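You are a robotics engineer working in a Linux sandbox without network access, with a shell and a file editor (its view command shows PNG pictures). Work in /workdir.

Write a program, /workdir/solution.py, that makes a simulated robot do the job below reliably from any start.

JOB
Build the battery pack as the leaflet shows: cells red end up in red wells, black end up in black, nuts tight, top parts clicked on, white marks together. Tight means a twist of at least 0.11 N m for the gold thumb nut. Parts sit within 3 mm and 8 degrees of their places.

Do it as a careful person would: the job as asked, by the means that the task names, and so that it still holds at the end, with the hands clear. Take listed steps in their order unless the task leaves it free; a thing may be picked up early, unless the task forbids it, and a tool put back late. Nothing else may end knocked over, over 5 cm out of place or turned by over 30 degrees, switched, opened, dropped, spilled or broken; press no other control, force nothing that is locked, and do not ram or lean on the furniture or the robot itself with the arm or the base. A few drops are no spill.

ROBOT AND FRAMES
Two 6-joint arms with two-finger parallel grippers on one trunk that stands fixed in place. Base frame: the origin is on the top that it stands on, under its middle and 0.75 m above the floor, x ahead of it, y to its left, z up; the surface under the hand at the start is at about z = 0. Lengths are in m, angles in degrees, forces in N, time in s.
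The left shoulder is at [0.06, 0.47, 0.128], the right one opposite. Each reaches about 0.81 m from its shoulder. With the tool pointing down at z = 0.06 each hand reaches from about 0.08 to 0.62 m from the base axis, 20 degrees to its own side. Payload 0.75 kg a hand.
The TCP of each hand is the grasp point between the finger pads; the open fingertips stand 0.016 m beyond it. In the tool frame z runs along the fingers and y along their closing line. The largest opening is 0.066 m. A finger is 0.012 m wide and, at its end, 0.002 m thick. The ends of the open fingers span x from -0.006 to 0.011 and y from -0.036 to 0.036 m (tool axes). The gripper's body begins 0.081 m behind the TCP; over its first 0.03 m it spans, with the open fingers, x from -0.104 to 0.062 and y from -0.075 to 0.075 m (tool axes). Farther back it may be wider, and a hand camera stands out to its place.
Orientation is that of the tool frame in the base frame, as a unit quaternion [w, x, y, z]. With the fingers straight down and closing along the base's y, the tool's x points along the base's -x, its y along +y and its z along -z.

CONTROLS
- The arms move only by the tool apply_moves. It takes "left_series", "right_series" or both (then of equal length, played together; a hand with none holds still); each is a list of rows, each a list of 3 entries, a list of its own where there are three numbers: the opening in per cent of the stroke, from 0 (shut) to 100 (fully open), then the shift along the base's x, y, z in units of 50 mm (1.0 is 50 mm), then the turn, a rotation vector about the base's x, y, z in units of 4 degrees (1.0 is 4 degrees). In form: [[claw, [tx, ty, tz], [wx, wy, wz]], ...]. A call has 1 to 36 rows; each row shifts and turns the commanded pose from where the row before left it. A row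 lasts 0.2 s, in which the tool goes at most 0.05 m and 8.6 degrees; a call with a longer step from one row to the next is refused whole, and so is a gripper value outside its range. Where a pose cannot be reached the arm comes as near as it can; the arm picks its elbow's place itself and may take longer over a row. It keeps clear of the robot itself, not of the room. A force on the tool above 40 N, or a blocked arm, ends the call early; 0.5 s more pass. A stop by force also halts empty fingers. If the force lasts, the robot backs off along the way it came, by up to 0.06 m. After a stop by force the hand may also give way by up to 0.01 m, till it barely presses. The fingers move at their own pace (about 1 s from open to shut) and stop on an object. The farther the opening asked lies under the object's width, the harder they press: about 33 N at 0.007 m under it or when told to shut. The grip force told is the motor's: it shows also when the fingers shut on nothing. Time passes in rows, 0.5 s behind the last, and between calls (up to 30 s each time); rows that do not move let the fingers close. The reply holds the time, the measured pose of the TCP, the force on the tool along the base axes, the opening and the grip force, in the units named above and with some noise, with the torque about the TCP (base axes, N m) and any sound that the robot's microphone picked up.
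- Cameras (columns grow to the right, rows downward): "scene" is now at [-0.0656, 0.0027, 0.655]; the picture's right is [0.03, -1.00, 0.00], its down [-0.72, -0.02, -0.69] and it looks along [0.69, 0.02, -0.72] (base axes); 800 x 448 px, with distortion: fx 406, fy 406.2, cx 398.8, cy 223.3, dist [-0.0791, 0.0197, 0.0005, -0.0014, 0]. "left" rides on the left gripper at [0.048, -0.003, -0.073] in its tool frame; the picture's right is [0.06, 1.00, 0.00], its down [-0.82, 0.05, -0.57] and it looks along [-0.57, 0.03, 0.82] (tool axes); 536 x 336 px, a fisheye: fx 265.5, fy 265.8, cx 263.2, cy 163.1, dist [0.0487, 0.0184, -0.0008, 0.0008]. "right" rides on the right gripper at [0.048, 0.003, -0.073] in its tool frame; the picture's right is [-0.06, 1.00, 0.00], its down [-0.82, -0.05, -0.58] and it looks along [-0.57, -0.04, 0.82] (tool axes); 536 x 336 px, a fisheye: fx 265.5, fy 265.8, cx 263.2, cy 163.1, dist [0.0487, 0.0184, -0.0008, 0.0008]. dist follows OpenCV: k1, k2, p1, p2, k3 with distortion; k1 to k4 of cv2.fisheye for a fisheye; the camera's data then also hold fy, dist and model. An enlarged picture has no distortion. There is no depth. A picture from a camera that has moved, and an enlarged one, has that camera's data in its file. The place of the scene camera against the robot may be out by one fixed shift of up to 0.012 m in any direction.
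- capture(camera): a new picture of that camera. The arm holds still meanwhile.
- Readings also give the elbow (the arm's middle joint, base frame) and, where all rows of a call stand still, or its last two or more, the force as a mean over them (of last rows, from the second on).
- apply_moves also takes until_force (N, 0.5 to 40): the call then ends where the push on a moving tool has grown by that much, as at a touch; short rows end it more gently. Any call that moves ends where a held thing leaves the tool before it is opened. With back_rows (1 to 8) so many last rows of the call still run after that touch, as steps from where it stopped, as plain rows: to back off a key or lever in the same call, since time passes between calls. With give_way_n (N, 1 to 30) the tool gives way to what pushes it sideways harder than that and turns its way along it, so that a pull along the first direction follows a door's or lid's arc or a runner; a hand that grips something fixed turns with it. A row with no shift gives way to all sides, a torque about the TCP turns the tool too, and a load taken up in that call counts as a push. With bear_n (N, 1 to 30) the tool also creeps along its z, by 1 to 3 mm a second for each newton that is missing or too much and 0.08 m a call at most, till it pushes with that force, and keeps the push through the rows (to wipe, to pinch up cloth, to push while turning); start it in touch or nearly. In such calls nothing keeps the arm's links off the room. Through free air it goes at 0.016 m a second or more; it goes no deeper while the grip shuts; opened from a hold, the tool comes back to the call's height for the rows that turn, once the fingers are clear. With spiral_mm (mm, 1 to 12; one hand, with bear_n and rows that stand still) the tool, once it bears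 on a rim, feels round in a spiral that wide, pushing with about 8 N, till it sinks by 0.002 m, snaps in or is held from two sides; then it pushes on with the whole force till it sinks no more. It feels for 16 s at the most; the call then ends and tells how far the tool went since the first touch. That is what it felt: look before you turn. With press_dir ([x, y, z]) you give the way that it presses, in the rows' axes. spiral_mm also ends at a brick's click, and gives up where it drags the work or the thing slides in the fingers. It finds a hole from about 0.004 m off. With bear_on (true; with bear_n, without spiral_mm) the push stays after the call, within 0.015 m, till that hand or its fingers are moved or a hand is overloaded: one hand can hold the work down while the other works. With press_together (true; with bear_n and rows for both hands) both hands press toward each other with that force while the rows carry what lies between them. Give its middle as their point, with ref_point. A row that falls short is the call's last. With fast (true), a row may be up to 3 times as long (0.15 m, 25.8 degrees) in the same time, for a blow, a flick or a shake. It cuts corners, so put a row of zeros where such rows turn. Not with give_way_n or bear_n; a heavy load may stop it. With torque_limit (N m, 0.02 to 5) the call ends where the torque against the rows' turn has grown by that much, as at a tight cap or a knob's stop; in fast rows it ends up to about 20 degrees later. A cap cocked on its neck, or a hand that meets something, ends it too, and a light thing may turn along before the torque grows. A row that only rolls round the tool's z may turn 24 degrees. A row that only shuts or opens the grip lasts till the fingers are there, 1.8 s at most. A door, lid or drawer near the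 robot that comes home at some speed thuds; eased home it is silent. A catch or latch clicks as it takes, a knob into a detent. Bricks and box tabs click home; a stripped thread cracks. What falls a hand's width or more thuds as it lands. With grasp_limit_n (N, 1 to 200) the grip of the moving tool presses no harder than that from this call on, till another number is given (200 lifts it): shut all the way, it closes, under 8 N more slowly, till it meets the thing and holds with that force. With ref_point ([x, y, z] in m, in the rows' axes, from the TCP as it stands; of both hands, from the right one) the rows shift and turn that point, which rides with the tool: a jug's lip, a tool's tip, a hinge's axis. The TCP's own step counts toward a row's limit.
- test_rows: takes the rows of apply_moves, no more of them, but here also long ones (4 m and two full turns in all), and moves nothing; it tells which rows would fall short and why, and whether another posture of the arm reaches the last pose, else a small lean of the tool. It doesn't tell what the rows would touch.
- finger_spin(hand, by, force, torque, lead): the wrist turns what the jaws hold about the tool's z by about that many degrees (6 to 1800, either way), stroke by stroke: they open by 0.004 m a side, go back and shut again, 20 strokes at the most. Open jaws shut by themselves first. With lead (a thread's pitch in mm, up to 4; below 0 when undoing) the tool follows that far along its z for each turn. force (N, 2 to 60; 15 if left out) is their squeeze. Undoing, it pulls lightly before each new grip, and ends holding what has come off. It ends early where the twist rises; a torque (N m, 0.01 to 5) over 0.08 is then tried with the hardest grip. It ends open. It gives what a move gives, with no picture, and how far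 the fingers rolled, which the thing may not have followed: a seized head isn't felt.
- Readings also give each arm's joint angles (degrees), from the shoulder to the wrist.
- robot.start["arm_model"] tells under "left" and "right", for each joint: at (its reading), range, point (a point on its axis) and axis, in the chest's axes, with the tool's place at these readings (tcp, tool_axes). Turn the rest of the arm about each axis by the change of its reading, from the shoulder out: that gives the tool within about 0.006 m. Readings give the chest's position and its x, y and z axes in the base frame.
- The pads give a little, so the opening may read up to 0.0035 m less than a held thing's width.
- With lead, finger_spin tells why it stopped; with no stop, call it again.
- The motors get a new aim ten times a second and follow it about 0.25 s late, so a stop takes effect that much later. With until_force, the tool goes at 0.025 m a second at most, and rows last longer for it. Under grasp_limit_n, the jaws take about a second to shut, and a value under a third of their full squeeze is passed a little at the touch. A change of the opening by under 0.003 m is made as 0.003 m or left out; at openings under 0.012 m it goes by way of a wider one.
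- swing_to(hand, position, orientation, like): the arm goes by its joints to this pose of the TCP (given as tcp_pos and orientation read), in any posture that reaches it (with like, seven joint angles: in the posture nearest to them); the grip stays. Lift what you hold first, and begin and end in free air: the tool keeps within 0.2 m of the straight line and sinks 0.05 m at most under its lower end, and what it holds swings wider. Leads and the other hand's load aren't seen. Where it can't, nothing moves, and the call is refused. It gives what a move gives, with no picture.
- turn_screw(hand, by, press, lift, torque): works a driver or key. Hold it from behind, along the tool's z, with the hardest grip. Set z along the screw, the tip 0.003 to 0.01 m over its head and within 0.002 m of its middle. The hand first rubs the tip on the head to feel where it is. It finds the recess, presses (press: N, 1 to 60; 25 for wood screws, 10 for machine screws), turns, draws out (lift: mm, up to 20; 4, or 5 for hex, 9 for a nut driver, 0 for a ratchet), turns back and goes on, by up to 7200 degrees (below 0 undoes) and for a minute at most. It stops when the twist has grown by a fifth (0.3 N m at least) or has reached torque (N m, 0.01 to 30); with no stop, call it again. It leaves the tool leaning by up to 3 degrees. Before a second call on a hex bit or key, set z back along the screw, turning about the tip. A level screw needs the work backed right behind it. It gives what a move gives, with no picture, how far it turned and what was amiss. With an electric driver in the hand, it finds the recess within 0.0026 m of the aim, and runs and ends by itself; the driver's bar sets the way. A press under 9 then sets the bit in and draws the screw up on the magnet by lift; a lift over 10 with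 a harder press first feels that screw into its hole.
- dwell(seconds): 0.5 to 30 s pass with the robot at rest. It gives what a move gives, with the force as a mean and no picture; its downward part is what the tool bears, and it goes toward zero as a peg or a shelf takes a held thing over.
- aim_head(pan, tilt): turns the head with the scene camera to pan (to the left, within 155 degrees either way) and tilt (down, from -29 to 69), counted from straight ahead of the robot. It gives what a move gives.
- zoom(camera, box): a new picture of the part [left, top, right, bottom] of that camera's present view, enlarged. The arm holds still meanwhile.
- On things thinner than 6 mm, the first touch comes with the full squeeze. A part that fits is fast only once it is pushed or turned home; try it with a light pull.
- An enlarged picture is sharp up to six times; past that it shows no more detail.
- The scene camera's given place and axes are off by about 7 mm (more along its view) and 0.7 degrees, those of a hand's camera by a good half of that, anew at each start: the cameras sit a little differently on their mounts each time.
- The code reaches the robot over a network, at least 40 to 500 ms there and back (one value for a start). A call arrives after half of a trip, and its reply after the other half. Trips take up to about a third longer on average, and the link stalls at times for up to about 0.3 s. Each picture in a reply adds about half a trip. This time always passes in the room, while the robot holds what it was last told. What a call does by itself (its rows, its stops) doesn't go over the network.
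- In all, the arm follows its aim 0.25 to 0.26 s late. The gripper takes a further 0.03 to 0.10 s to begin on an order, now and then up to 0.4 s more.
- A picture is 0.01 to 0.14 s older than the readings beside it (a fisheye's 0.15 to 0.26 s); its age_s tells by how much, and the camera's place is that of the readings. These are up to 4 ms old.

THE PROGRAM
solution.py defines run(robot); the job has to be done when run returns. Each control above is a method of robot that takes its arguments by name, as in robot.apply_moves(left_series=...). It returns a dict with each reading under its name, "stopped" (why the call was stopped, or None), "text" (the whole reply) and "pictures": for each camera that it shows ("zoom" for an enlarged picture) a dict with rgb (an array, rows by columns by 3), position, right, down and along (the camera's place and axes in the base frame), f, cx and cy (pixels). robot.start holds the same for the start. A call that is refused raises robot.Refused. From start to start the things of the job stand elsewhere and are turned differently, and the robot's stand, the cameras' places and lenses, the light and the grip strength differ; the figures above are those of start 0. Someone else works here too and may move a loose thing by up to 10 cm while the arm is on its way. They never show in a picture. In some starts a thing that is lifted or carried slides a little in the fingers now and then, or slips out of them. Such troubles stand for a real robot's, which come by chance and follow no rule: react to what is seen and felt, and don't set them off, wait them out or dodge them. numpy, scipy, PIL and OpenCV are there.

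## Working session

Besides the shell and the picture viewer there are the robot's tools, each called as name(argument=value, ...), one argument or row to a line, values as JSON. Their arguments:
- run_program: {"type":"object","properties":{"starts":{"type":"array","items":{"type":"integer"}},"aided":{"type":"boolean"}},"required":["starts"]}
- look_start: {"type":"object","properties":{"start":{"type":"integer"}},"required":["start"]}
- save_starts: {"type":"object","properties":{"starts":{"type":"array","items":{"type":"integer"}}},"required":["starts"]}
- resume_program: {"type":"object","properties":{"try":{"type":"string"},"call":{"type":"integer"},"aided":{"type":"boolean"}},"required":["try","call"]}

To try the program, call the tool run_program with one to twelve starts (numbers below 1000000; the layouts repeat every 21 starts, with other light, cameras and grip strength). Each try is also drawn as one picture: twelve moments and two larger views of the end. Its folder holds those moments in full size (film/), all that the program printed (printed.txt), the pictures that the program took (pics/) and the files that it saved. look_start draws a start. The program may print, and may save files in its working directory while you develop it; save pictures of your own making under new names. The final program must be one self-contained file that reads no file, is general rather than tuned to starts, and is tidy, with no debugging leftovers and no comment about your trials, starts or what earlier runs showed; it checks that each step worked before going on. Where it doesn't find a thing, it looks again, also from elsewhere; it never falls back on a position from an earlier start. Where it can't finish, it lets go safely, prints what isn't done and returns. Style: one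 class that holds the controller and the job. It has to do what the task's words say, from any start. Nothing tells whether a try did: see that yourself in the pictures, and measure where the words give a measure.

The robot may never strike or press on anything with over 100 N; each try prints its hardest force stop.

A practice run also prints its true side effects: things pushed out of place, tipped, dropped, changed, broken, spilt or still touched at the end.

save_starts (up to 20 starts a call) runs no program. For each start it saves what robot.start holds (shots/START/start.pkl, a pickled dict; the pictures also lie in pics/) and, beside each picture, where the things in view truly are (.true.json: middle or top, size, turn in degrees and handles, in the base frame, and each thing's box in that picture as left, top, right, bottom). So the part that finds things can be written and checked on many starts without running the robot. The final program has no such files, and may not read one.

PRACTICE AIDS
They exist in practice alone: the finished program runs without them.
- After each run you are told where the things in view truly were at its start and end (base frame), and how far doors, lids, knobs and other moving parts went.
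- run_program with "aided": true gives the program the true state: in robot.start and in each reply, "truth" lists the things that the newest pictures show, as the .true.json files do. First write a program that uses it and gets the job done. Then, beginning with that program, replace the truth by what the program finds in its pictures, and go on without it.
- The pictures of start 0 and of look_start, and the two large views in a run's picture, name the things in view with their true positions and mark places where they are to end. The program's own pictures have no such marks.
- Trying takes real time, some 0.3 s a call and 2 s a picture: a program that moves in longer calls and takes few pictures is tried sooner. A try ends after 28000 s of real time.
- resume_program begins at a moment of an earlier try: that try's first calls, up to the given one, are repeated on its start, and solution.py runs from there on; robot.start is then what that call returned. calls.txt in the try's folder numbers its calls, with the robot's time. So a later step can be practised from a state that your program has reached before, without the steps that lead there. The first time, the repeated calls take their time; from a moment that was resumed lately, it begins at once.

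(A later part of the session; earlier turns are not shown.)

```bash
cd /workdir; cat src/40_class.py
```

```text
# ---------------------------------------------------------------- the controller and the job

class PackBuilder:
    """Drives the arms and cameras, keeps a model of the bench, and builds the pack.

    A step that does not work out raises RuntimeError; the job then looks at the bench anew and tries again.
    """

    def __init__(self, robot):
        self.robot = robot
        self.lenses = dict(robot.start['pictures'])
        self.fixtures, self.parts = [], []
        self.eye = self.holder = self.tray = self.plate = None
        self.clicks = 0
        self.arms = [self.new_arm('left', 1), self.new_arm('right', -1)]

    # ------------------------------------------------------------ readings

    def new_arm(self, name, side):
        arm = Record(name=name, side=side, shoulder=np.array([60, 470 * side, 128]), T=None, way=np.zeros(6),
                     rest=pose([330, 620 * side, 260], tool(30 * side, 0)), claw=100, held=None, width=0, shunned=[],
                     errors=0 * ERROR_SPREAD, doubt=np.diag(ERROR_SPREAD ** 2), calibrated=False)
        self.read_arm(arm, self.robot.start)
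        arm.given_mount = arm.mount = inverse(tool_pose(arm.shoulder, arm.read)) @ camera_pose(self.lenses[name])
        self.trust(arm)
        return arm

    def call(self, control, **arguments):
        reply = getattr(self.robot, control)(**arguments)
        heard = str(reply.get('heard'))
        self.clicks += ('click' in heard or 'snap' in heard) - ('pop' in heard)
        for arm in self.arms:
            if arm.name + '_tcp_pos' in reply:
                self.read_arm(arm, reply)
        return reply

    def read_arm(self, arm, reply):
        """Takes in the readings of an arm; what was known to hold only near its last pose fades."""
        arm.opening, arm.moment = 1000 * reply[arm.name + '_opening'], np.array(reply[arm.name + '_moment'])
        R = Rotation.from_quat(np.roll(reply[arm.name + '_orientation'], -1)).as_matrix()
        arm.read = joint_angles(arm.shoulder, pose(1000 * np.array(reply[arm.name + '_tcp_pos']), R))
        if arm.T is not None:
            fade = np.ones(len(arm.errors))
            fade[-6:] = np.exp(-apart(arm.T, true_pose(arm, arm.read)) @ [1, 3] / 200)
            arm.errors, arm.doubt = fade * arm.errors, np.outer(fade, fade) * arm.doubt
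            arm.doubt += np.diag((1 - fade ** 2) * ERROR_SPREAD ** 2)
        self.picture_arm(arm)

    def picture_arm(self, arm):
        arm.base, arm.T = arm.shoulder + arm.errors[6:9], true_pose(arm, arm.read)
        arm.bodies = arm_bodies(arm.base, arm.T, arm.opening)
        if arm.held:
            arm.held.T = arm.T @ arm.grip

    def other(self, arm):
        return self.arms[arm is self.arms[0]]

    # ------------------------------------------------------------ moving

    def trust(self, arm):
        """Takes a free arm to be at rest where its command, its sag and its friction put it."""
        arm.aim = arm.read
        arm.command = tool_pose(arm.shoulder, arm.read + sag(arm.read) + FRICTION * arm.way)

    def play(self, arm, path, rest=1, push=None, **limits):
        """Plays a path of joint readings and returns why it was cut short, if it was.

        Each joint is led by its sag and its friction, and by what it takes to bear down with the forces of a push.
        A hard push leaves the friction out, which would show as a sideways force and set off the force stop.
        """
        rows = []
        for k, read in enumerate(path):
            arm.way = np.where(np.abs(read - arm.aim) > 0.003, np.sign(read - arm.aim), arm.way)
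            lead = sag(read) + FRICTION * arm.way
            if push:
                lever = np.degrees(jacobian(arm.base, read + arm.errors[:6], push.point)[2])
                lead -= push.forces[k] * lever / STIFFNESS + FRICTION * arm.way * ramp(push.forces[k], 18, 26)
            target = tool_pose(arm.shoulder, read + lead)
            twist = twist_between(arm.command, target)
            count = int(max(norm(twist[:3]) / 48, norm(twist[3:]) / 8.3)) + 1
            rows += [[arm.claw, list(twist[:3] / count / 50), list(twist[3:] / count / 4)]] * count
            arm.aim, arm.command = read, target
        rows += [[arm.claw, [0, 0, 0], [0, 0, 0]]] * rest
        for first in range(0, len(rows), 36):
            reply = self.call('apply_moves', **{arm.name + '_series': rows[first:first + 36]}, **limits)
            if reply['stopped']:
                for one in self.arms:
                    gave_way = 10 * (one is arm and 'force' in reply['stopped'])
                    one.aim, one.command = one.read, shifted(tool_pose(one.shoulder, one.read), gave_way * Z)
                return reply['stopped']
            if 'out of reach' in reply['text']:
                self.trust(arm)
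                return 'a pose was out of reach'
        return None

    def drive(self, arm, path, rest=1, push=None):
        """Plays a path that has to run to its end."""
        if stopped := self.play(arm, path, rest, push):
            self.play(arm, [arm.aim], 2)
            self.trust(arm)
            raise RuntimeError(f'the {arm.name} arm was stopped ({stopped})')

    def set_jaws(self, arm, opening):
        arm.claw = float(np.clip(100 * opening / FULL_OPENING, 0, 100))
        self.drive(arm, [], rest=3)

    def glide(self, arm, T, pace=10):
        """Moves the hand on a straight line."""
        start = true_pose(arm, arm.aim)
        count = int(apart(start, T) @ [1, 3] / pace) + 1
        self.drive(arm, [reading_for(arm, between(start, T, (k + 1) / count)) for k in range(count)])

    def nudge(self, arm, T, point, slack, pace=6):
        """Moves the hand a short way, sparing joints that would have to turn back against their friction.

        slack tells how much a miss of the point and of the hand's turn matters along each axis.
        """
        wanted = wrap(reading_for(arm, T) - arm.aim)
        J = jacobian(arm.base, arm.aim + arm.errors[:6], point) / np.array(slack)[:, None]
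        choices = []
        for used in itertools.product((0, 1), repeat=6):
            A = J * used
            step = np.linalg.solve(A.T @ A + 1e-3 * np.eye(6), A.T @ J @ wanted)
            unsure = (step * arm.way < 0) * 0.7 * FRICTION + 0.03 * np.abs(step) + 0.01 * np.array(used)
            choices.append((norm(J @ (step - wanted)) ** 2 + norm(J * unsure) ** 2, step))
        step = min(choices, key=lambda choice: choice[0])[1]
        count = int(norm(jacobian(arm.base, arm.aim)[:3] @ step) / pace) + 1
        self.drive(arm, [arm.aim + step * (k + 1) / count for k in range(count)])

    def settle(self, arm, T, point, slack, tries=6):
        """Nudges a free hand till it is at a pose, within the slack."""
        local = place(inverse(T), point)
        for _ in range(tries):
            self.trust(arm)
            miss = np.r_[place(arm.T, local) - point, twist_between(T, arm.T)[3:]]
            if norm(miss / slack) < 1.2:
                break
            self.nudge(arm, T, point, slack)
        self.trust(arm)

    def obstacles(self, arm=None, without=None):
        """All that an arm must not run into."""
        bodies = self.fixtures + [part for part in self.lying() if part is not without]
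        return obstacle_set(bodies + (self.other(arm).bodies if arm else []))

    def travel(self, arm, T, opening=None):
        """Swings the arm by its joints to a pose, raised at the shoulder as far as the things on the way ask."""
        if opening is not None:
            arm.claw = float(np.clip(100 * opening / FULL_OPENING, 0, 100))
        start, goal, obstacles = arm.read, reading_for(arm, T), self.obstacles(arm)

        def rows_for(a, b):
            return max(np.abs(b - a).max() / 6, apart(true_pose(arm, a), true_pose(arm, b))[0] / 35) + 1e-3

        def cost_of(a, b, limit):
            cost = 0
            for share in np.linspace(1, 0, int(1.5 * rows_for(a, b)) + 1, endpoint=False):
                hand = true_pose(arm, a + share * (b - a))
                load = [body(arm.held.shape, hand @ arm.grip)] if arm.held else []
                movers = arm_bodies(arm.base, hand, arm.opening) + load
                gone, left = apart(hand, arm.T)[0], apart(hand, T)[0]
                cost += min(crowding(movers, obstacles, min(25, 0.4 * gone, 0.4 * left)), 100 if gone < 30 else BLOCKED)
                if cost > limit:
                    break
            return cost

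        best, corners = BLOCKED, None
        for lifts in sorted(itertools.product((0, 4, 9, 16, 26, 40), repeat=2), key=sum):
            way = [start, start - lifts[0] * np.eye(6)[1], goal - lifts[1] * np.eye(6)[1], goal]
            cost = 0.15 * sum(map(rows_for, way, way[1:]))
            for a, b in ((way[1], way[2]), (way[0], way[1]), (way[2], way[3])):
                if cost < best and norm(b - a) > 0:
                    cost += cost_of(a, b, best - cost)
            if cost < best:
                best, corners = cost, way
        if corners is None:
            arm.shunned.append(T)
            raise RuntimeError(f'no clear way for the {arm.name} arm')
        marks = np.cumsum([0] + list(map(rows_for, corners, corners[1:])))
        count = int(marks[-1]) + 4
        speeds = np.minimum(np.minimum(np.arange(1, count + 1) / 2, np.arange(count, 0, -1) / 4), 1)
        along = np.cumsum(speeds) / speeds.sum() * marks[-1]
        self.trust(arm)
        self.drive(arm, np.array([np.interp(along, marks, joint) for joint in np.transpose(corners)]).T)
        self.trust(arm)

    def park(self, arm):
        if apart(arm.T, arm.rest)[0] > 60:
            self.travel(arm, arm.rest)

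    # ------------------------------------------------------------ looking

    def scene(self):
        return self.fixtures + self.parts + self.arms[0].bodies + self.arms[1].bodies

    def view(self, camera, T, points, scene):
        """An enlarged picture of some points by a camera that is at pose T."""
        reply = self.call('zoom', camera=camera, box=zoom_box(self.lenses[camera], place(inverse(T), points)))
        return make_view(reply['pictures']['zoom'], T, scene)

    def head_view(self, points):
        return self.view('scene', self.eye, points, self.scene())

    def hand_view(self, arm, points):
        ahead = [thing for thing in self.scene() if not among(thing, arm.bodies[4:])]
        return self.view(arm.name, arm.T @ arm.mount, points, ahead)

    def both_views(self, arm, points):
        self.call('dwell', seconds=0.5)
        return self.head_view(points), self.hand_view(arm, points)

    def hand_freedom(self, arm, view):
        """The unknown motion of a hand with all that rides on it, as far as the arm's errors leave it open."""
        free = freedom([view] + arm.bodies + ([arm.held] if arm.held else []), arm.T[:3, 3], 1, 1)
        free.map = error_map(arm, arm.read)
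        free.prior = free.map @ arm.doubt @ free.map.T + np.diag(np.repeat([0.15, 0.04], 3) ** 2)
        return free

    def lying(self):
        return [part for part in self.parts if not among(part, [arm.held for arm in self.arms])]

    def pack(self):
        return [self.holder, self.plate] + [part for part in self.lying() if part.place]

    def landmarks(self):
        """What shows best where the pack stands: the holder, and the cover once it is on."""
        return [self.holder] + [part for part in self.pack()[2:] if part.kind is COVER]

    def pack_freedom(self, shift):
        """The unknown slide of the holder on the tray, with all that is seated on it."""
        return freedom(self.pack(), self.holder.T[:3, 3], [shift, shift, 0.001], [0.001, 0.001, shift / 2])

    def learn(self, arm, free, view):
        """Updates the arm's errors from where its hand was seen; a great surprise shakes what was learnt before."""
        if free.step @ inverse(free.prior) @ free.step > 40:
            more = np.diag(ERROR_SPREAD ** 2) / 4
            arm.doubt, free.prior = arm.doubt + more, free.prior + free.map @ more @ free.map.T
        gain = arm.doubt @ free.map.T @ inverse(free.prior)
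        seen = arm.bodies[4].T
        arm.errors = arm.errors + gain @ free.step
        arm.doubt = arm.doubt - gain @ (free.prior - free.doubt) @ gain.T
        arm.errors[-6:] += twist_between(true_pose(arm, arm.read), seen)
        arm.mount = inverse(seen) @ view.T
        if arm.held:
            arm.grip = inverse(seen) @ arm.held.T
        self.picture_arm(arm)

    def look(self, arm, part, shift, twist, reach=3, slide=0.7, also=()):
        """Measures a hand, a part and the pack from both sides, in pictures that also hold other poses of the part.

        shift and twist tell how far the part may be from where it is thought to be, and slide how far the pack.
        """
        tips = place(arm.T, around(TIP - 10 * Z, [12, arm.opening / 2 + 10, 15]))
        head, hand = views = self.both_views(arm, np.vstack([tips, *[surround(part, T) for T in (part.T, *also)]]))
        free, marks = self.hand_freedom(arm, hand), [mark for mark in self.landmarks() if mark is not part]
        fit([*itertools.product(views, [part] + marks + arm.bodies[:2]), (hand, self.tray)],
            [free, freedom([hand], hand.T[:3, 3], 0.15, 0.05), freedom([part], middle(part), shift, twist),
             self.pack_freedom(slide), *[freedom([cover], middle(cover), 0.3, 0.15) for cover in marks[1:]]], reach)
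        share, count = agreement(views, *marks)
        if count > 120 and share < 0.25:
            raise RuntimeError('the holder has moved')
        rate(views, part)
        self.learn(arm, free, hand)
        return views

    def floor(self, point):
        return TRAY_FLOOR * (np.abs(place(inverse(self.tray.T), point)[:2]) < TRAY.high[:2]).all()

    def find_fixtures(self, pan, tilt):
        """Finds the holder on its tray, which also tells how the head camera truly sits, and the leaflet."""
        self.call('aim_head', pan=pan, tilt=tilt)
        self.fixtures = []
        self.lenses['scene'] = self.call('capture', camera='scene')['pictures']['scene']
        self.eye = camera_pose(self.lenses['scene'])
        for y in (0, 200, -200):
            view = self.head_view(around([490, y, 20], [170, 250, 20]))
            found = [recognise(view, blob, [BASE], lambda _: TRAY_FLOOR + WELL_FLOOR)
                     for blob in blobs(view, RED) if 300 < blob.point[0] < 700 and blob.area > 500]
            if any(holder.score > 0.5 for holder in found):
                break
        else:
            raise RuntimeError('the holder was not found')
        seen = max(found, key=lambda holder: holder.score).T
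        T = pose([*seen[:2, 3], TRAY_FLOOR], turn(heading(seen[:, 0]) * Z))
        self.eye = shifted(self.eye, T[:3, 3] - seen[:3, 3])
        self.fixtures = [body(shape, T) for shape in (HOLDER, TRAY, HOLDER_PLATE, BENCH)]
        self.holder, self.tray, self.plate = self.fixtures[:3]
        close = self.head_view(place(T, around([0, 0, 50], [60, 110, 60])))
        views = self.tiles() + [close]
        frees = [freedom(views, self.eye[:3, 3], 7, 0.7),
                 freedom(self.fixtures, T[:3, 3], [30, 30, 0.01], [0.001, 0.001, 3])]
        fit([(close, self.holder)], frees, 5)
        fit([(close, self.holder)] + [(view, self.tray) for view in views[:-1]], frees, 8)
        self.eye = close.T
        self.find_leaflet()

    def find_leaflet(self):
        view = self.head_view(around([200, 0, 0], [170, 480, 0]))
        T = leaflet_pose(view)
        leaflet = [body(shape, T) for shape in (LEAFLET_FOOT, LEAFLET_SHEET, LEAFLET_RIBS)]
        view.scene += leaflet
        free = freedom(leaflet, middle(leaflet[0]), [10, 10, 0.01], [0.01, 0.01, 3])
        fit([(view, thing) for thing in leaflet[:2]], [free], 8)
        if agreement([view], leaflet[0])[0] < 0.4:
            raise RuntimeError('the leaflet was not found')
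        self.fixtures += leaflet

    def tiles(self):
        return [self.head_view(place(self.tray.T, around([-10, y, 20], [190, 230, 20]))) for y in (0, -360, 360)]

    def missing(self):
        return [kind for kind, count in KIT if sum(part.kind is kind for part in self.parts) < count]

    def search(self, view, close_up):
        """Adds the missing parts that a view shows; close_up takes a view of some points by the same camera."""
        for colour in (BLUE, TEAL, WHITE, ORANGE, GREEN, RED, GOLD):
            tried = []
            while kinds := [kind for kind in self.missing() if kind.colour == colour]:
                rest = unexplained(view)
                fresh = [blob for blob in blobs(rest, colour) if blob.area > 120 and in_frame(view, blob.pixel, 40)
                         and self.on_bench(blob.point) and all(norm(blob.pixel - pixel) > 5 for pixel in tried)]
                if not fresh:
                    break
                tried.append(fresh[0].pixel)
                point, size = fresh[0].point, max(kind.shape.radius for kind in kinds)
                close = unexplained(close_up(around(point, [1.2 * size, 1.2 * size, 20])))
                part = recognise(close, Record(point=point, pixel=project(close, point)), kinds, self.floor)
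                if part.score > 0.36:
                    part.place, part.fast = None, False
                    self.parts.append(part)
                    view.scene = view.scene + [part]

    def on_bench(self, point):
        x, y, _ = place(inverse(self.tray.T), point)
        return -260 < x < 200 and abs(y) < 620

    def loose(self, kind=None):
        return [part for part in self.lying() if not part.place and among(kind, (None, part.kind))]

    def find_pack(self, view):
        """Follows the holder, which lies loose on the tray, and looks for it farther off if it was moved."""
        pack, marks = self.pack(), self.landmarks()
        before, found = [thing.T for thing in pack], []
        for yaw in (None, 0, 15, -15, 30, -30, 50, -50, 70, -70, 90, -90):
            for thing, T in zip(pack, before):
                thing.T = about(before[0][:3, 3], (yaw or 0) * Z) @ T
            if yaw is not None:
                rough_fit([(view, pack)], [freedom(pack, self.holder.T[:3, 3], [100, 100, 0.001], 0.001)], 120)
                fit([(view, mark) for mark in marks], [self.pack_freedom(10)], 10)
            fit([(view, mark) for mark in marks], [self.pack_freedom(2)], 4)
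            share, count = agreement([view], *marks)
            found.append((share + 0.15 * (yaw is None), [thing.T for thing in pack]))
            if share > 0.5 or (yaw is None and count < 60):
                break
        for thing, T in zip(pack, max(found, key=lambda one: one[0])[1]):
            thing.T = T

    def survey(self):
        """Forgets the loose parts that are no longer where they were, and looks for those that are missing."""
        views = self.tiles()
        self.find_pack(views[0])
        for part in self.loose():
            share, count = agreement(views, part)
            if count > 15 and share < 0.3:
                self.forget(part)
        for view in views:
            view.scene = self.scene()
            self.search(view, self.head_view)

    def search_place(self, target):
        """Adds a part that was lost sight of if it shows in or just over a place."""
        kind, seat = target.kind, self.seat(target)
        guesses = [body(kind.shape, shifted(seat, share * kind.gates[0] * Z), kind=kind, place=target, fast=False)
                   for share in (0, 0.5, 1)]
        view = self.head_view(surround(guesses[1], guesses[1].T))
        for part in guesses:
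            view.scene = self.scene() + [part]
            fit([(view, part)], [freedom([part], middle(part), 1.5, 3)], 4)
            part.score = agreement([view], part)[0] * min(1, best_shift(view, [part], 2)[1] + 0.3)
        part = max(guesses, key=lambda guess: guess.score)
        self.note('guess', guesses)
        if part.score > 0.32:
            part.place = target if self.in_place(part) else None
            self.parts.append(part)

    def hunt(self, target):
        """Looks for the part for a place with the arms out of the way, and then from above with the hands' cameras."""
        for arm in self.arms:
            self.park(arm)
        self.survey()
        if not self.loose(target.kind):
            self.search_place(target)
        for x, y in itertools.product((90, -110), (110, -110, 330, -330)):
            if self.loose(target.kind) or self.occupant(target):
                break
            spot, arm = place(self.tray.T, [x, y, 0]), self.arms[y < 0]
            self.park(self.other(arm))
            poses = [pose(spot, tool(azimuth, lean)) @ pose(-290 * arm.mount[:3, 2] - arm.mount[:3, 3])
                     for azimuth in range(0, 360, 30) for lean in (-35, -25, -15, 0, 15)]
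            if self.attempt(self.go_to_best, arm, poses, FULL_OPENING):
                view = self.hand_view(arm, around(spot, [130, 140, 0]))
                self.search(view, lambda points: self.hand_view(arm, points))

    def best_pose(self, arms, poses, opening):
        """The arm and the one of these hand poses that suit each other best."""
        obstacles, least, best = self.obstacles(), BLOCKED, None
        for arm in arms:
            for cost, T in zip(posture_cost(arm, np.array(poses)) + aversion(arm, np.array(poses)), poses):
                if cost < least and (cost := cost + crowding(arm_bodies(arm.base, T, opening), obstacles)) < least:
                    least, best = cost, (arm, T)
        if not best:
            raise RuntimeError('no hand can get there')
        return best

    def go_to_best(self, arm, poses, opening):
        self.travel(*self.best_pose([arm], poses, 90), opening)

    def find_mount(self, arm):
        """Finds how a hand's camera truly sits, from the outlines of the fingers at two openings against the tray."""
        spots = [place(self.holder.T, [x, arm.side * y, z]) for x in (-90, -50) for y in (230, 300) for z in (125, 150)]
        self.go_to_best(arm, [pose(spot, tool(0, 0)) for spot in spots], 50)
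        pairs = []
        for opening in (50, 16):
            self.set_jaws(arm, opening)
            view = self.hand_view(arm, place(arm.T, around(TIP - 15 * Z, [20, 45, 25])))
            pairs += [(view, tip) for tip in arm.bodies[:2]]
        views = [view for view, _ in pairs[::2]]
        shifts = np.array(list(itertools.product(range(-11, 12), range(-11, 12), range(-17, 18)))) @ view.T[:3, :3].T
        best = shifts[sum(darkness(view, tip, shifts) for view, tip in pairs).argmax()]
        for view in views:
            view.T = shifted(view.T, best)
        fit(pairs, [freedom(views, view.T[:3, 3], 1.5, 0.4)], 1.5)
        arm.mount = inverse(arm.T) @ view.T
        self.note('mount', arm, pairs)

    def calibrate(self, arm):
        """Learns an arm's errors from views of the holder in several postures, in which the holder has to stay put."""
        arm.errors, arm.doubt, arm.mount = 0 * ERROR_SPREAD, np.diag(ERROR_SPREAD ** 2), arm.given_mount
        self.picture_arm(arm)
        self.find_mount(arm)
        stood, centre, sightings = self.holder.T, place(self.holder.T, [0, 0, 30]), 0
        azimuth = heading(centre - arm.base)
        for turned, lean, rolled, reach in ((0, 20, 0, 45), (25, 35, 35, 25), (-25, 25, -35, 15)):
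            self.go_to_best(arm, [pose(centre + lift * Z, tool(azimuth + turned, lean + more) @ turn(rolled * Z))
                                  @ pose([-40, 0, -140]) for more in (0, 10, 20) for lift in (0, 30, 60, 90)], 30)
            head, hand = self.both_views(arm, np.vstack([place(arm.T, around(TIP - 15 * Z, [20, 35, 25])),
                                                         place(self.holder.T, around([0, 0, 50], [45, 95, 55]))]))
            free = self.hand_freedom(arm, hand)
            rough_fit([(hand, [self.holder]), (head, arm.bodies[:5])], [free], reach)
            marks = [(hand, self.holder), (hand, self.tray)]
            fit(marks + [(hand, part) for part in self.parts], [free], 10)
            fit(marks, [free], 8)
            fit(marks + list(itertools.product((head, hand), arm.bodies[:2])),
                [free, freedom([hand], hand.T[:3, 3], 1, 0.2)], 3)
            if agreement([hand], self.holder)[0] > 0.4:
                self.learn(arm, free, hand)
                sightings += 1
            self.picture_arm(arm)
        self.park(arm)
        self.find_pack(self.head_view(place(stood, around([0, 0, 50], [150, 200, 50]))))
        arm.calibrated = sightings > 1 and apart(stood, self.holder.T)[0] < 4
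```

```bash
cd /workdir; W=200 dev/v.sh 030_start70 10 11 | head -150; cat dev/v.sh
```

```text
684 ===== 10 the cover cpu 159
687  tiles H [  0.78 274.  ] cov:0.75/295 cel*:0.00/0 cel*:0.71/12 cel*:0.74/21 cel*:0.00/0 spa*:0.51/276 lin*:0.83/73 lin*:0.60/50 mod:0.61/44 cel*:0.27/13 cel*:0.33/1 nut:0.69/33 lin*:0.77/73 fus:0.
687 plan 12.7 [('left', 40, 56, [-41, 32, 94, 33, 81, 20]), ('left', 40, 56, [-33, 49, 42, -36, 69, -115])]
691   look l [-0.7  -0.93  0.72 -0.5   0.39 -0.06] cover 0.01 [0.37, -1.72, 0.33, -0.04, -0.77, -1.07] H [0. 0.] [0. 0. 0.]
Trouble: the cover is no longer where it was.
696  tiles H [  0.78 274.  ] cel*:0.00/0 cel*:0.67/13 cel*:0.78/21 cel*:0.00/0 spa*:0.52/280 lin*:0.82/75 lin*:0.77/88 mod:0.69/69 cel*:0.33/13 cel*:0.33/1 nut:0.69/33 lin*:0.76/73 fus:0.61/34 cap:0.9
699  tiles H [  0.78 274.  ] cel*:0.00/0 cel*:0.71/12 cel*:0.74/21 cel*:0.00/0 spa*:0.52/279 lin*:0.81/76 lin*:0.76/88 mod:0.69/69 cel*:0.40/13 cel*:0.33/1 nut:0.69/33 lin*:0.75/75 fus:0.61/34 cap:0.9
700   guess [((0.0), [0.84, -0.4, 1.53]), ((0.0), [0.39, 6.46, 2.43]), ((0.0), [1.06, 14.64, 2.03])]
718  tiles H [  0.78 276.  ] cel*:0.00/0 cel*:0.71/12 cel*:0.73/20 cel*:0.00/0 spa*:0.52/279 lin*:0.77/76 lin*:0.76/89 mod:0.69/69 cel*:0.33/13 cel*:0.33/1 nut:0.69/33 lin*:0.77/75 fus:0.00/0 cap:0.94
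722  tiles H [  0.78 276.  ] cel*:0.00/0 cel*:0.71/12 cel*:0.73/20 cel*:0.00/0 spa*:0.52/279 lin*:0.79/76 lin*:0.76/89 mod:0.70/69 cel*:0.40/13 cel*:0.33/1 nut:0.69/33 lin*:0.75/75 fus:0.61/34 cap:0.9
723   guess [((0.0), [0.82, -0.42, 1.68]), ((0.0), [0.43, 6.4, 2.32]), ((0.0), [1.08, 14.65, 1.97])]
741  tiles H [  0.78 275.  ] cel*:0.00/0 cel*:0.71/12 cel*:0.73/20 cel*:0.00/0 spa*:0.52/279 lin*:0.81/76 lin*:0.76/88 mod:0.69/69 cel*:0.33/13 cel*:0.33/1 nut:0.69/33 lin*:0.75/75 fus:0.00/0 cap:0.94
741 plan 38.2 [('left', 4, 56, [-19, 4, 129, -6, 46, -102]), ('left', 5, 56, [6, 17, 109, 6, 54, 78]), ('left', 40, 56, [34, 26, 106, -40, 69, -48]), ('left', 40, 56, [-33, 49, 42, -36, 69, -114])]
745   look l [ 0.6  -1.07 -0.31 -0.05  0.29 -0.21] cover 0.84 [0.26, -1.56, 0.91, -0.55, 0.1, -0.1] H [0. 0.] [0. 0. 0.]
749   look l [ 0.04 -0.15  0.05 -0.04  0.01 -0.01] cover 0.83 [0.08, 0.12, -0.11, 0.14, 0.11, 0.0] H [0. 0.] [0. 0. 0.]
756   look l [-2.1   0.29 -1.24  0.07  0.3  -0.21] cover 0.72 [-0.41, 0.02, 0.52, -0.46, -0.06, -0.33] H [0. 0.] [0. 0. 0.]
764   look l [-0.24 -0.21 -0.17  0.03  0.12 -0.05] cover 0.78 [0.58, -0.66, -3.4, -0.07, 0.16, -0.18] H [0. 0.] [0. 0. 0.]
767  tiles H [  0.78 276.  ] cel*:0.00/0 cel*:0.71/12 cel*:0.73/20 cel*:0.00/0 spa*:0.52/279 lin*:0.81/76 lin*:0.77/89 mod:0.69/69 cel*:0.40/13 cel*:0.33/1 nut:0.69/33 lin*:0.75/75 fus:0.61/34 cap:0.9
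767 plan 31.9 [('left', 15, 56, [14, 10, 122, 0, 33, -1]), ('left', 15, 56, [-11, 38, 73, -15, 63, 71]), ('left', 40, 56, [-1, 37, 86, -48, 56, -78]), ('left', 40, 56, [-33, 49, 42, -36, 69, -114])]
771   look l [-0.02 -0.04 -0.11 -0.08  0.1  -0.05] cover 0.62 [0.18, 0.22, -0.23, 0.07, -0.05, -0.05] H [0. 0.] [0. 0. 0.]
775   look l [-0.02 -0.19 -0.03 -0.06  0.02  0.  ] cover 0.64 [0.07, 0.06, -0.1, -0.02, 0.13, 0.01] H [0. 0.] [0. 0. 0.]
782   look l [-1.15  0.43 -2.04 -0.02 -0.15 -0.29] cover 0.74 [-0.36, 0.04, -0.26, 0.08, 0.21, 0.08] H [ 0.86 88.  ] [-0.43 -0.01 -0.  ]
790   look l [-0.16  0.25 -0.35  0.02  0.03  0.02] cover 0.75 [-0.01, -0.97, 0.44, 0.03, -0.51, -0.16] H [ 0.9 81. ] [-0.25 -0.06  0.01]
793  tiles H [  0.78 275.  ] cel*:0.00/0 cel*:0.75/14 cel*:0.71/22 cel*:0.00/0 spa*:0.56/294 lin*:0.87/73 lin*:0.84/87 mod:0.70/69 cel*:0.44/14 cel*:0.33/1 nut:0.69/33 lin*:0.77/76 fus:0.64/12 cap:0.9
793 plan 14.5 [('left', 45, 56, [0, 37, 87, -55, 57, 107]), ('left', 45, 56, [-32, 48, 47, -42, 65, 70])]
797   look l [-0.82 -0.38 -1.33  0.08  0.03 -0.12] cover 0.66 [-0.23, -0.05, 0.15, 0.05, 0.17, 0.11] H [ 0.85 86.  ] [-0.2  -0.08 -0.01]
801   look l [ 0.05 -0.09  0.03  0.02  0.02  0.05] cover 0.74 [0.2, 0.11, -0.0, 0.01, -0.23, -0.11] H [ 0.74 75.  ] [-0.07 -0.11  0.01]
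808   look l [-0.17  0.47 -0.36 -0.07 -0.03  0.1 ] cover 0.76 [-0.3, 0.03, -0.17, -0.18, -0.1, -0.0] H [  0.74 181.  ] [ 0.37  0.04 -0.34]
815   look l [-0.11  0.05 -0.39  0.1  -0.02 -0.07] cover 0.76 [-0.02, 0.02, 0.05, 0.07, 0.08, -0.07] H [  0.74 215.  ] [-0.09 -0.03  0.3 ]
815     looked [ 0.12  0.73 20.25] [ 0.6  -0.02 -0.29] F [-15.3, 9.7, -3.9] open 54.9
819     feel [ 0.77 -0.32 13.91] [ 0.67  0.7  -0.05] F [3.0, -1.6, 3.4] open 54.9
820     feel [ 0.24  0.44 12.15] [ 1.03  1.07 -0.04] F [-15.6, 10.3, -1.6] open 54.9
821     feel [-0.86  0.22  9.24] [ 1.02  1.44 -0.37] F [-12.2, 7.3, -0.6] open 54.9
824   look l [-0.1  -0.13  0.07  0.02 -0.    0.07] cover 0.74 [-0.01, -0.0, 0.09, 0.02, -0.02, -0.04] H [  0.67 281.  ] [-0.25 -0.03  0.11]
824     looked [-0.7  -0.05  9.15] [ 1.03  1.48 -0.39] F [-9.4, 7.7, -0.6] open 54.9
825     down [ 0.67 -0.55  0.12] [-0.07 -0.04 -0.03] F [9.2, -6.0, -1.5] open 54.9
826     bear [-0.76  0.36  0.86  0.04  0.49  0.19] [0.3, 0.04, 1.97]
827     bear [-0.77  0.35  0.98  0.15  0.39  0.15] [0.1, 0.35, 1.88]
828     pushed [-0.69  0.48  0.27] [ 0.14  0.11 -0.09] F [-2.4, 2.6, -2.7] open 54.9
833   look l [ 0.14  0.18 -0.14 -0.18  0.04  0.04] cover 0.81 [-0.14, 0.02, -0.18, -0.23, -0.2, -0.09] H [  0.78 768.  ] [-0.46  0.02 -0.25]
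833   miss [0.63 0.09 0.14] holder [-0.3  -0.88 -0.67]
833 ===== 11 a thumb nut cpu 233
836  tiles H [  0.76 239.  ] cel*:0.00/0 cel*:0.53/13 cel*:0.54/22 cel*:0.00/0 spa*:0.25/208 lin*:0.19/34 lin*:0.08/35 mod:0.67/16 cel*:0.44/14 cel*:0.00/0 nut:0.69/33 lin*:0.19/34 fus:0.64/34 cap:0.9
836 plan 6.4 [('left', 5, 22, [-1, 42, 65, -1, 78, -17]), ('left', 40, 22, [-35, 26, 82, -12, 33, 19])]
840   look l [-1.23 -0.3  -1.5   0.07  0.06  0.01] nut 0.4 [0.95, 0.97, -0.75, 1.36, 0.63, -1.48] H [0. 0.] [0. 0. 0.]
844   look l [ 0.15  0.13 -0.22  0.03  0.06 -0.09] nut 0.42 [-0.03, 0.18, -0.09, 0.23, -0.15, -0.19] H [0. 0.] [0. 0. 0.]
848 STOPPED stopped in row 4 (left hand): the force on the tool passed its limit at 40 N (the readings are from after the stop); the commanded pose is now the measured one
Trouble: the left arm was stopped (stopped in row 4 (left hand): the force on the tool passed its limit at 40 N (the readings are from after the stop); the commanded pose is now the measured one).
853  tiles H [  0.16 232.  ] cel*:0.00/0 cel*:0.14/12 cel*:0.21/22 cel*:0.00/0 spa*:0.06/207 lin*:0.03/34 lin*:0.03/34 mod:0.19/19 cel*:0.06/14 cel*:0.00/0 nut:0.29/33 lin*:0.03/33 fus:0.03/34 cap:0.1
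857   look l [-0.51 -0.18 -1.26 -0.14 -0.17 -0.  ] nut 0.29 [-1.31, -0.59, -2.93, 3.64, 1.4, -3.0] H [  0.73 435.  ] [0.58 0.1  0.04]
865   look l [-0.83 -0.55  0.46  0.03 -0.26 -0.14] nut 0.4 [1.25, 0.96, 2.41, -0.0, 0.15, 0.03] H [  0.74 438.  ] [ 0.15 -0.16 -0.  ]
869  tiles H [  0.79 232.  ] cel*:0.00/0 cel*:0.50/12 cel*:0.40/23 cel*:0.00/0 spa*:0.22/204 lin*:0.12/31 lin*:0.03/31 mod:0.13/29 cel*:0.24/15 cel*:0.00/0 nut:0.29/33 lin*:0.10/29 fus:0.03/34 cap:0.1
873 plan 6.4 [('left', 25, 22, [-26, 42, 68, -18, 51, 43]), ('left', 25, 22, [-37, 33, 64, -4, 58, 10])]
877   look l [-1.    0.05 -0.08 -0.16 -0.35  0.29] nut 0.61 [0.13, 0.0, -0.53, -1.16, -1.49, -0.01] H [  0.76 421.  ] [-0.21  0.02  0.08]
882   look l [-0.2  -0.08 -0.23  0.06 -0.03  0.08] nut 0.46 [-0.1, 0.02, 0.41, -0.5, 0.14, 0.0] H [  0.76 424.  ] [-0.15  0.03  0.03]
897   look l [ 0.29  0.87  0.27 -0.05  0.29 -0.04] nut 0.48 [-1.27, 0.26, -0.86, 0.15, -4.58, 0.05] H [  0.7 652. ] [ 0.19 -0.14  0.06]
901   look l [-0.14 -0.15 -0.08  0.02  0.03 -0.01] nut 0.41 [-1.41, 0.27, 0.24, -1.72, -7.31, 0.81] H [  0.72 628.  ] [ 0.01  0.02 -0.05]
901     looked [ 0.94 -0.69 17.2 ] [-4.05 -6.2  -0.39] F [-14.2, 10.6, -4.6] open 20.3
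905     feel [-0.03 -0.12 11.07] [ 0.67 -0.23  0.87] F [-6.9, 4.8, 1.1] open 20.3
906     feel [-0.03 -0.22 11.07] [ 0.67 -0.23  0.87] F [4.1, -3.4, 8.1] open 20.3
907     feel [ 0.01 -0.38 10.98] [ 0.53 -0.3   0.77] F [14.0, -11.2, 12.2] open 20.3
908     feel [-0.07 -0.3  11.09] [ 0.72 -0.13  0.73] F [-14.9, 11.0, -1.7] open 20.3
909     feel [-0.97 -0.01 11.05] [0.73 0.11 1.96] F [-15.6, 11.0, -1.6] open 20.3
910     feel [-1.06  0.06 11.06] [0.91 0.07 1.08] F [-16.5, 12.6, -0.5] open 20.3
911     feel [-0.96 -0.04 11.06] [0.91 0.07 1.08] F [-16.0, 12.9, -0.3] open 20.3
912     feel [-0.13 -0.59 11.03] [ 0.77 -0.21  1.37] F [11.1, -8.1, 13.3] open 20.3
913     feel [ 0.07 -0.85 11.11] [ 0.87 -0.23  1.62] F [-6.6, 4.7, 2.7] open 20.3
916   look l [ 0.32  0.05 -0.14  0.04 -0.03  0.09] nut 0.33 [0.01, -0.25, 0.0, 0.57, 0.4, -0.17] H [  0.79 616.  ] [ 0.04  0.04 -0.1 ]
916     looked [ 0.05 -0.89 10.97] [0.77 0.44 1.84] F [-6.1, 4.0, 4.0] open 20.3
923   look l [-0.25  0.27 -0.04 -0.    0.01  0.04] nut 0.35 [0.15, -0.24, -0.26, 1.18, 0.23, -0.29] H [  0.8 621. ] [ 0.09 -0.01 -0.04]
923     looked [-0.4   0.47 11.43] [-1.09  1.43 -1.89] F [21.8, -16.8, 3.3] open 20.3
927     feel [ 1.26 -0.96 10.83] [-1.53  0.15 -4.14] F [15.2, -11.9, 5.1] open 20.3
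928     feel [-0.55  0.16 12.65] [-1.17  0.56 -4.83] F [-12.1, 9.5, -5.3] open 20.3
929     feel [-0.36  0.38 11.82] [-1.09  0.36 -5.2 ] F [13.2, -10.1, 5.3] open 20.3
930     feel [ 0.85 -0.76 12.36] [-1.44  0.13 -5.2 ] F [11.3, -8.4, 4.1] open 20.3
931     feel [ 0.7  -1.18 11.05] [-1.48  0.03 -5.16] F [17.1, -13.7, 6.0] open 20.3
932     feel [ 0.62 -1.39 10.89] [-1.74  0.01 -5.16] F [21.4, -16.0, 6.5] open 20.3
933     feel [ 0.29 -1.33 10.97] [-1.59  0.07 -5.16] F [4.7, -4.0, -2.5] open 20.3
934     feel [-0.71 -1.27 11.29] [-1.68  0.07 -5.57] F [-0.6, -0.4, -2.6] open 20.3
935     feel [-1.26 -0.56 11.35] [-1.83  0.19 -6.1 ] F [-9.9, 7.2, -4.4] open 20.3
938   look l [-0.07 -0.1  -0.05  0.02  0.06 -0.05] nut 0.34 [0.01, 0.08, -0.04, 0.25, 0.11, -0.07] H [  0.76 673.  ] [0.08 0.33 0.23]
938     looked [-2.09  0.16 11.81] [-1.65  0.79 -6.35] F [-14.5, 11.0, -4.8] open 20.3
945   look l [ 0.09  0.18 -0.02 -0.04  0.05 -0.03] nut 0.34 [-0.16, -0.09, 0.17, 0.47, -0.0, -0.1] H [  0.74 613.  ] [-0.16 -0.05 -0.02]
945     looked [ 0.26  0.55 21.19] [0.04 0.67 0.05] F [-13.2, 12.0, -5.8] open 20.3
949     feel [ 0.32 -0.81 11.02] [1.22 1.07 0.04] F [-4.3, 2.9, 4.3] open 20.3
950     feel [ 0.47 -0.93 10.91] [1.17 0.96 0.06] F [5.4, -3.9, 9.3] open 20.3
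951     feel [ 0.42 -1.01 10.93] [1.21 1.09 0.18] F [-15.8, 11.2, 0.0] open 20.3
952     feel [ 0.49 -1.05 10.89] [1.1  0.9  0.54] F [13.4, -10.8, 13.0] open 20.3
953     feel [ 0.4  -1.1  11.01] [0.99 1.14 1.38] F [-14.7, 11.6, 0.4] open 20.3
954     feel [ 0.11 -1.08 10.99] [1.3  1.08 0.55] F [-13.9, 10.9, 0.1] open 20.3
955     feel [-0.13 -0.97 11.  ] [1.34 1.18 0.54] F [-14.3, 12.3, -0.4] open 20.3
956     feel [-0.07 -1.1  10.84] [1.5  1.02 0.83] F [13.2, -8.6, 12.9] open 20.3
957     feel [-0.   -1.3  10.88] [1.48 0.84 1.59] F [0.4, -0.6, 7.1] open 20.3
960   look l [-0.03  0.08  0.13 -0.03  0.04  0.05] nut 0.38 [-0.2, -0.01, 0.35, 0.09, -0.28, -0.02] H [  0.78 640.  ] [0.05 0.07 0.  ]
960     looked [ 0.18 -1.49 10.7 ] [1.19 0.75 1.64] F [0.4, -1.5, 7.5] open 20.3
967   look l [ 0.13  0.22  0.05 -0.05 -0.01  0.09] nut 0.32 [0.01, -0.01, -0.06, -0.01, -0.14, -0.01] H [  0.75 653.  ] [-0.03  0.   -0.04]
967     looked [-1.72 -2.31 16.3 ] [-0.23 -0.29 -0.44] F [14.2, -10.8, 1.1] open 20.3
971     feel [-0.31 -0.4  10.8 ] [ 0.11 -0.73  0.7 ] F [16.8, -12.4, 6.2] open 20.3
972     feel [-0.26 -0.44 10.85] [-0.02 -0.84  1.6 ] F [19.2, -15.3, 6.1] open 20.3
973     feel [-0.35 -0.42 10.84] [ 0.19 -1.14  2.13] F [17.7, -14.4, 5.4] open 20.3
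974     feel [-0.35 -0.32 10.84] [ 0.19 -1.14  2.13] F [16.0, -12.1, 4.1] open 20.3
975     feel [-0.49 -0.02 10.85] [ 0.23 -1.03  2.12] F [5.1, -3.2, -1.2] open 20.3
976     feel [-0.41  0.26 10.81] [ 0.13 -1.21  2.41] F [16.1, -13.0, 7.2] open 20.3
977     feel [ 1.67  0.85 12.64] [-0.09 -1.38  2.59] F [-12.7, 10.0, -5.3] open 20.3
978     feel [ 1.48  0.85 11.23] [-0.09 -1.38  2.62] F [9.5, -8.3, 3.8] open 20.3
979     feel [ 1.39  0.88 11.08] [-0.06 -1.63  2.56] F [6.1, -4.8, 1.0] open 20.3
982   look l [-0.06 -0.04 -0.18  0.03 -0.14 -0.08] nut 0.45 [-2.19, 0.34, 1.29, -1.76, -14.07, -1.61] H [  0.74 588.  ] [-0.01  0.01  0.11]
982     looked [ 3.33 -0.33 10.17] [ -8.8  -12.71   4.22] F [5.7, -4.5, 1.1] open 20.3
989   look l [ 0.03  0.17  0.85 -0.17 -0.16  0.12] nut 0.51 [-0.45, -0.02, -0.25, 0.57, -0.53, 0.04] H [  0.36 721.  ] [0.08 0.05 0.06]
989     looked [-34.71  24.24   1.9 ] [-1.31  0.35  1.  ] F [21.6, -17.5, 4.0] open 20.3
993     feel [-17.67  14.13  -2.03] [-2.94 -2.58 -0.9 ] F [-10.9, 7.5, -1.6] open 20.3
996   look l [-0.03 -0.05 -0.25 -0.01  0.27 -0.15] nut 0.6 [-2.38, -0.49, -1.07, 2.05, -17.99, 0.46] H [  0.42 722.  ] [ 0.19 -0.25  0.05]
996     looked [-16.71  12.25  -1.11] [-17.69 -12.85  -1.13] F [-10.1, 7.8, -1.6] open 20.3
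1003   look l [ 0.19  0.47 -0.07 -0.    0.15  0.01] nut 0.05 [-0.38, -0.2, -0.18, 0.09, -0.04, -0.02] H [  0.36 701.  ] [-0.18  0.19 -0.06]
1003   miss [23.12 -1.9  21.81] holder [-3.44  0.96  0.33]
1006   miss [22.02 -1.35 21.32] holder [-3.44  0.96  0.33]
1009  tiles H [  0.76 236.  ] cel*:0.00/0 cel*:0.64/12 cel*:0.52/27 cel*:0.00/0 spa*:0.24/209 lin*:0.15/31 lin*:0.06/31 cel*:0.29/15 cel*:0.00/0 lin*:0.14/33 cov*:0.23/283 mod:0.72/23 nut:0.69/33 fus:
1010 plan 6.4 [('left', 25, 22, [-31, 30, 89, -18, 40, 41]), ('left', 25, 22, [-34, 35, 61, -12, 62, 29])]
1014   look l [-0.76 -0.52  0.37  0.04  0.17 -0.2 ] nut 0.72 [4.25, 1.03, -4.78, -1.41, 1.1, -0.09] H [  0.49 522.  ] [-0.24 -0.16 -0.06]
1019   look l [-0.19 -0.16 -0.23  0.02  0.    0.07] nut 0.64 [0.08, -0.06, -0.33, 0.19, 0.26, 0.0] H [  0.51 491.  ] [-0.2   0.01  0.05]
1027   look l [ 0.74  0.78 -0.27 -0.07  0.03 -0.03] nut 0.55 [0.56, 0.17, -0.57, -0.22, -0.05, -0.03] H [  0.27 659.  ] [ 0.58  0.16 -0.16]
1032   look l [-0.11  0.18 -0.02 -0.03  0.02  0.04] nut 0.42 [-0.07, 0.01, 0.08, -0.06, -0.16, 0.03] H [  0.35 609.  ] [-0.16 -0.05 -0.01]
1032     looked [ 0.63  0.11 15.48] [-0.03 -0.27  0.5 ] F [1.9, -0.7, 4.3] open 20.3
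1036     feel [ 0.29 -0.1   7.47] [ 0.01  0.17 -0.62] F [-2.0, 0.5, 2.9] open 20.3
1037     feel [ 0.75 -0.35  6.8 ] [-0.15  0.08 -0.66] F [0.9, -0.7, 4.8] open 20.3
1038     feel [-0.59  0.1   2.13] [ 0.17  0.85 -0.65] F [-5.4, 4.6, 0.3] open 20.3
1041   look l [-0.08 -0.15 -0.25  0.01  0.11  0.03] nut 0.43 [-0.04, -0.05, 0.05, 0.23, -0.32, -0.1] H [  0.35 634.  ] [-0.17 -0.01  0.12]
1041     looked [-0.37 -0.12  1.64] [-0.22  0.92 -0.73] F [-3.7, 2.0, 0.5] open 20.3
Trouble: the holder has moved.
1052  tiles H [  0.76 227.  ] cel*:0.00/0 cel*:0.64/12 cel*:0.50/26 cel*:0.00/0 spa*:0.26/207 lin*:0.09/31 lin*:0.06/33 cel*:0.44/14 cel*:0.00/0 lin*:0.12/32 cov*:0.16/261 mod:0.70/21 nut:0.69/33 fus:
1052 touch right 36 [ 39.  36.  81.  22.  30. -35.]
1056   look r [ 0.73 -0.46 -0.05 -0.05  0.13  0.16] cover 0.17 [0.33, -0.34, 0.46, -0.83, 0.22, 0.27] H [  0.46 828.  ] [-0.06 -0.11 -0.11]
1062   look r [-0.12 -0.21  0.01  0.06 -0.01 -0.03] cover 0.4 [0.54, 0.15, 0.91, -1.14, 0.48, 0.77] H [  0.54 708.  ] [-0.13  0.01  0.11]
1065 stroke left 35 120.0 [-49.  43.  50.  34.  77. -76.]
1069   look l [ 0.25  0.26 -1.53  0.11  0.48 -0.16] nut 0.34 [-2.55, -0.84, -2.52, -1.86, -4.09, 0.05] H [  0.46 503.  ] [-0.25  0.14  0.03]
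1069     nut [ 2.86 -3.04  4.49] holder [-3.52  0.98  0.39] helper [ 0.84  0.62 -0.37] [-4.3, -2.8, 2.3]
1075   look l [ 1.04 -0.08 -1.01  0.04  0.1  -0.02] nut 0.37 [0.53, 0.31, -5.81, 1.2, -5.03, 0.19] H [  0.46 545.  ] [-0.35  0.   -0.01]
1075     nut [ 0.3  -6.33  5.18] holder [-3.86  0.98  0.38] helper [ 0.56  0.32 -1.97] [-3.3, -1.2, 10.2]
Trouble: the holder has moved.
1096  tiles H [  0.48 221.  ] cel*:0.00/0 cel*:0.29/12 cel*:0.55/20 cel*:0.00/0 spa*:0.35/229 lin*:0.67/43 lin*:0.11/34 cel*:0.25/14 cel*:0.00/0 lin*:0.70/35 cov*:0.00/264 mod:0.23/24 nut:0.71/33 fus:
1096 touch right 44 [ 31.  42.  74.  51.  49. -86.]
1100   look r [ 0.42 -0.78  0.58 -0.11  0.06 -0.01] cover 0.01 [-0.01, -0.18, 0.06, -0.23, 0.07, -0.03] H [  0.3 838. ] [-0.03 -0.13  0.04]
1104   look r [-0.25 -0.2   0.57 -0.01 -0.21 -0.06] cover 0.01 [-0.18, 0.09, 0.06, 0.24, 0.04, 0.26] H [  0.24 770.  ] [0.01 0.06 0.08]
1106 stroke left 35 120.0 [-49.  43.  50.  34.  77. -76.]
Trouble: the holder has moved.
1118  tiles H [  0.49 219.  ] cel*:0.00/0 cel*:0.14/12 cel*:0.57/21 cel*:0.00/0 spa*:0.34/227 lin*:0.62/38 lin*:0.12/31 cel*:0.29/15 cel*:0.00/0 lin*:0.68/36 cov*:0.00/266 nut:0.66/33 fus:0.92/34 cap:
1118 touch right 36 [ 46.  36.  82. -22.  30.  35.]
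1122   look r [ 0.2  -0.4  -0.17 -0.06  0.06 -0.09] cover 0.0 [-0.14, -0.1, -0.05, 0.14, 0.0, -0.09] H [  0.31 915.  ] [-0.16 -0.12 -0.03]
1129   look r [-0.27  0.06  0.12 -0.01 -0.07 -0.15] cover 0.0 [0.29, 0.02, 0.18, 0.23, 0.04, -0.24] H [  0.22 681.  ] [ 0.12 -0.02 -0.06]
1131 stroke left 35 120.0 [-49.  43.  50.  34.  77. -76.]
#!/bin/bash
# v.sh run_start from_place [to_place] [full]
f=/workdir/runs/$1/dev.txt
awk -v a="===== $2 " -v b="===== $((${3:-$2}+1)) " 'index($0,a){p=1} index($0,b){p=0} p' $f | cut -c1-${W:-170}
```

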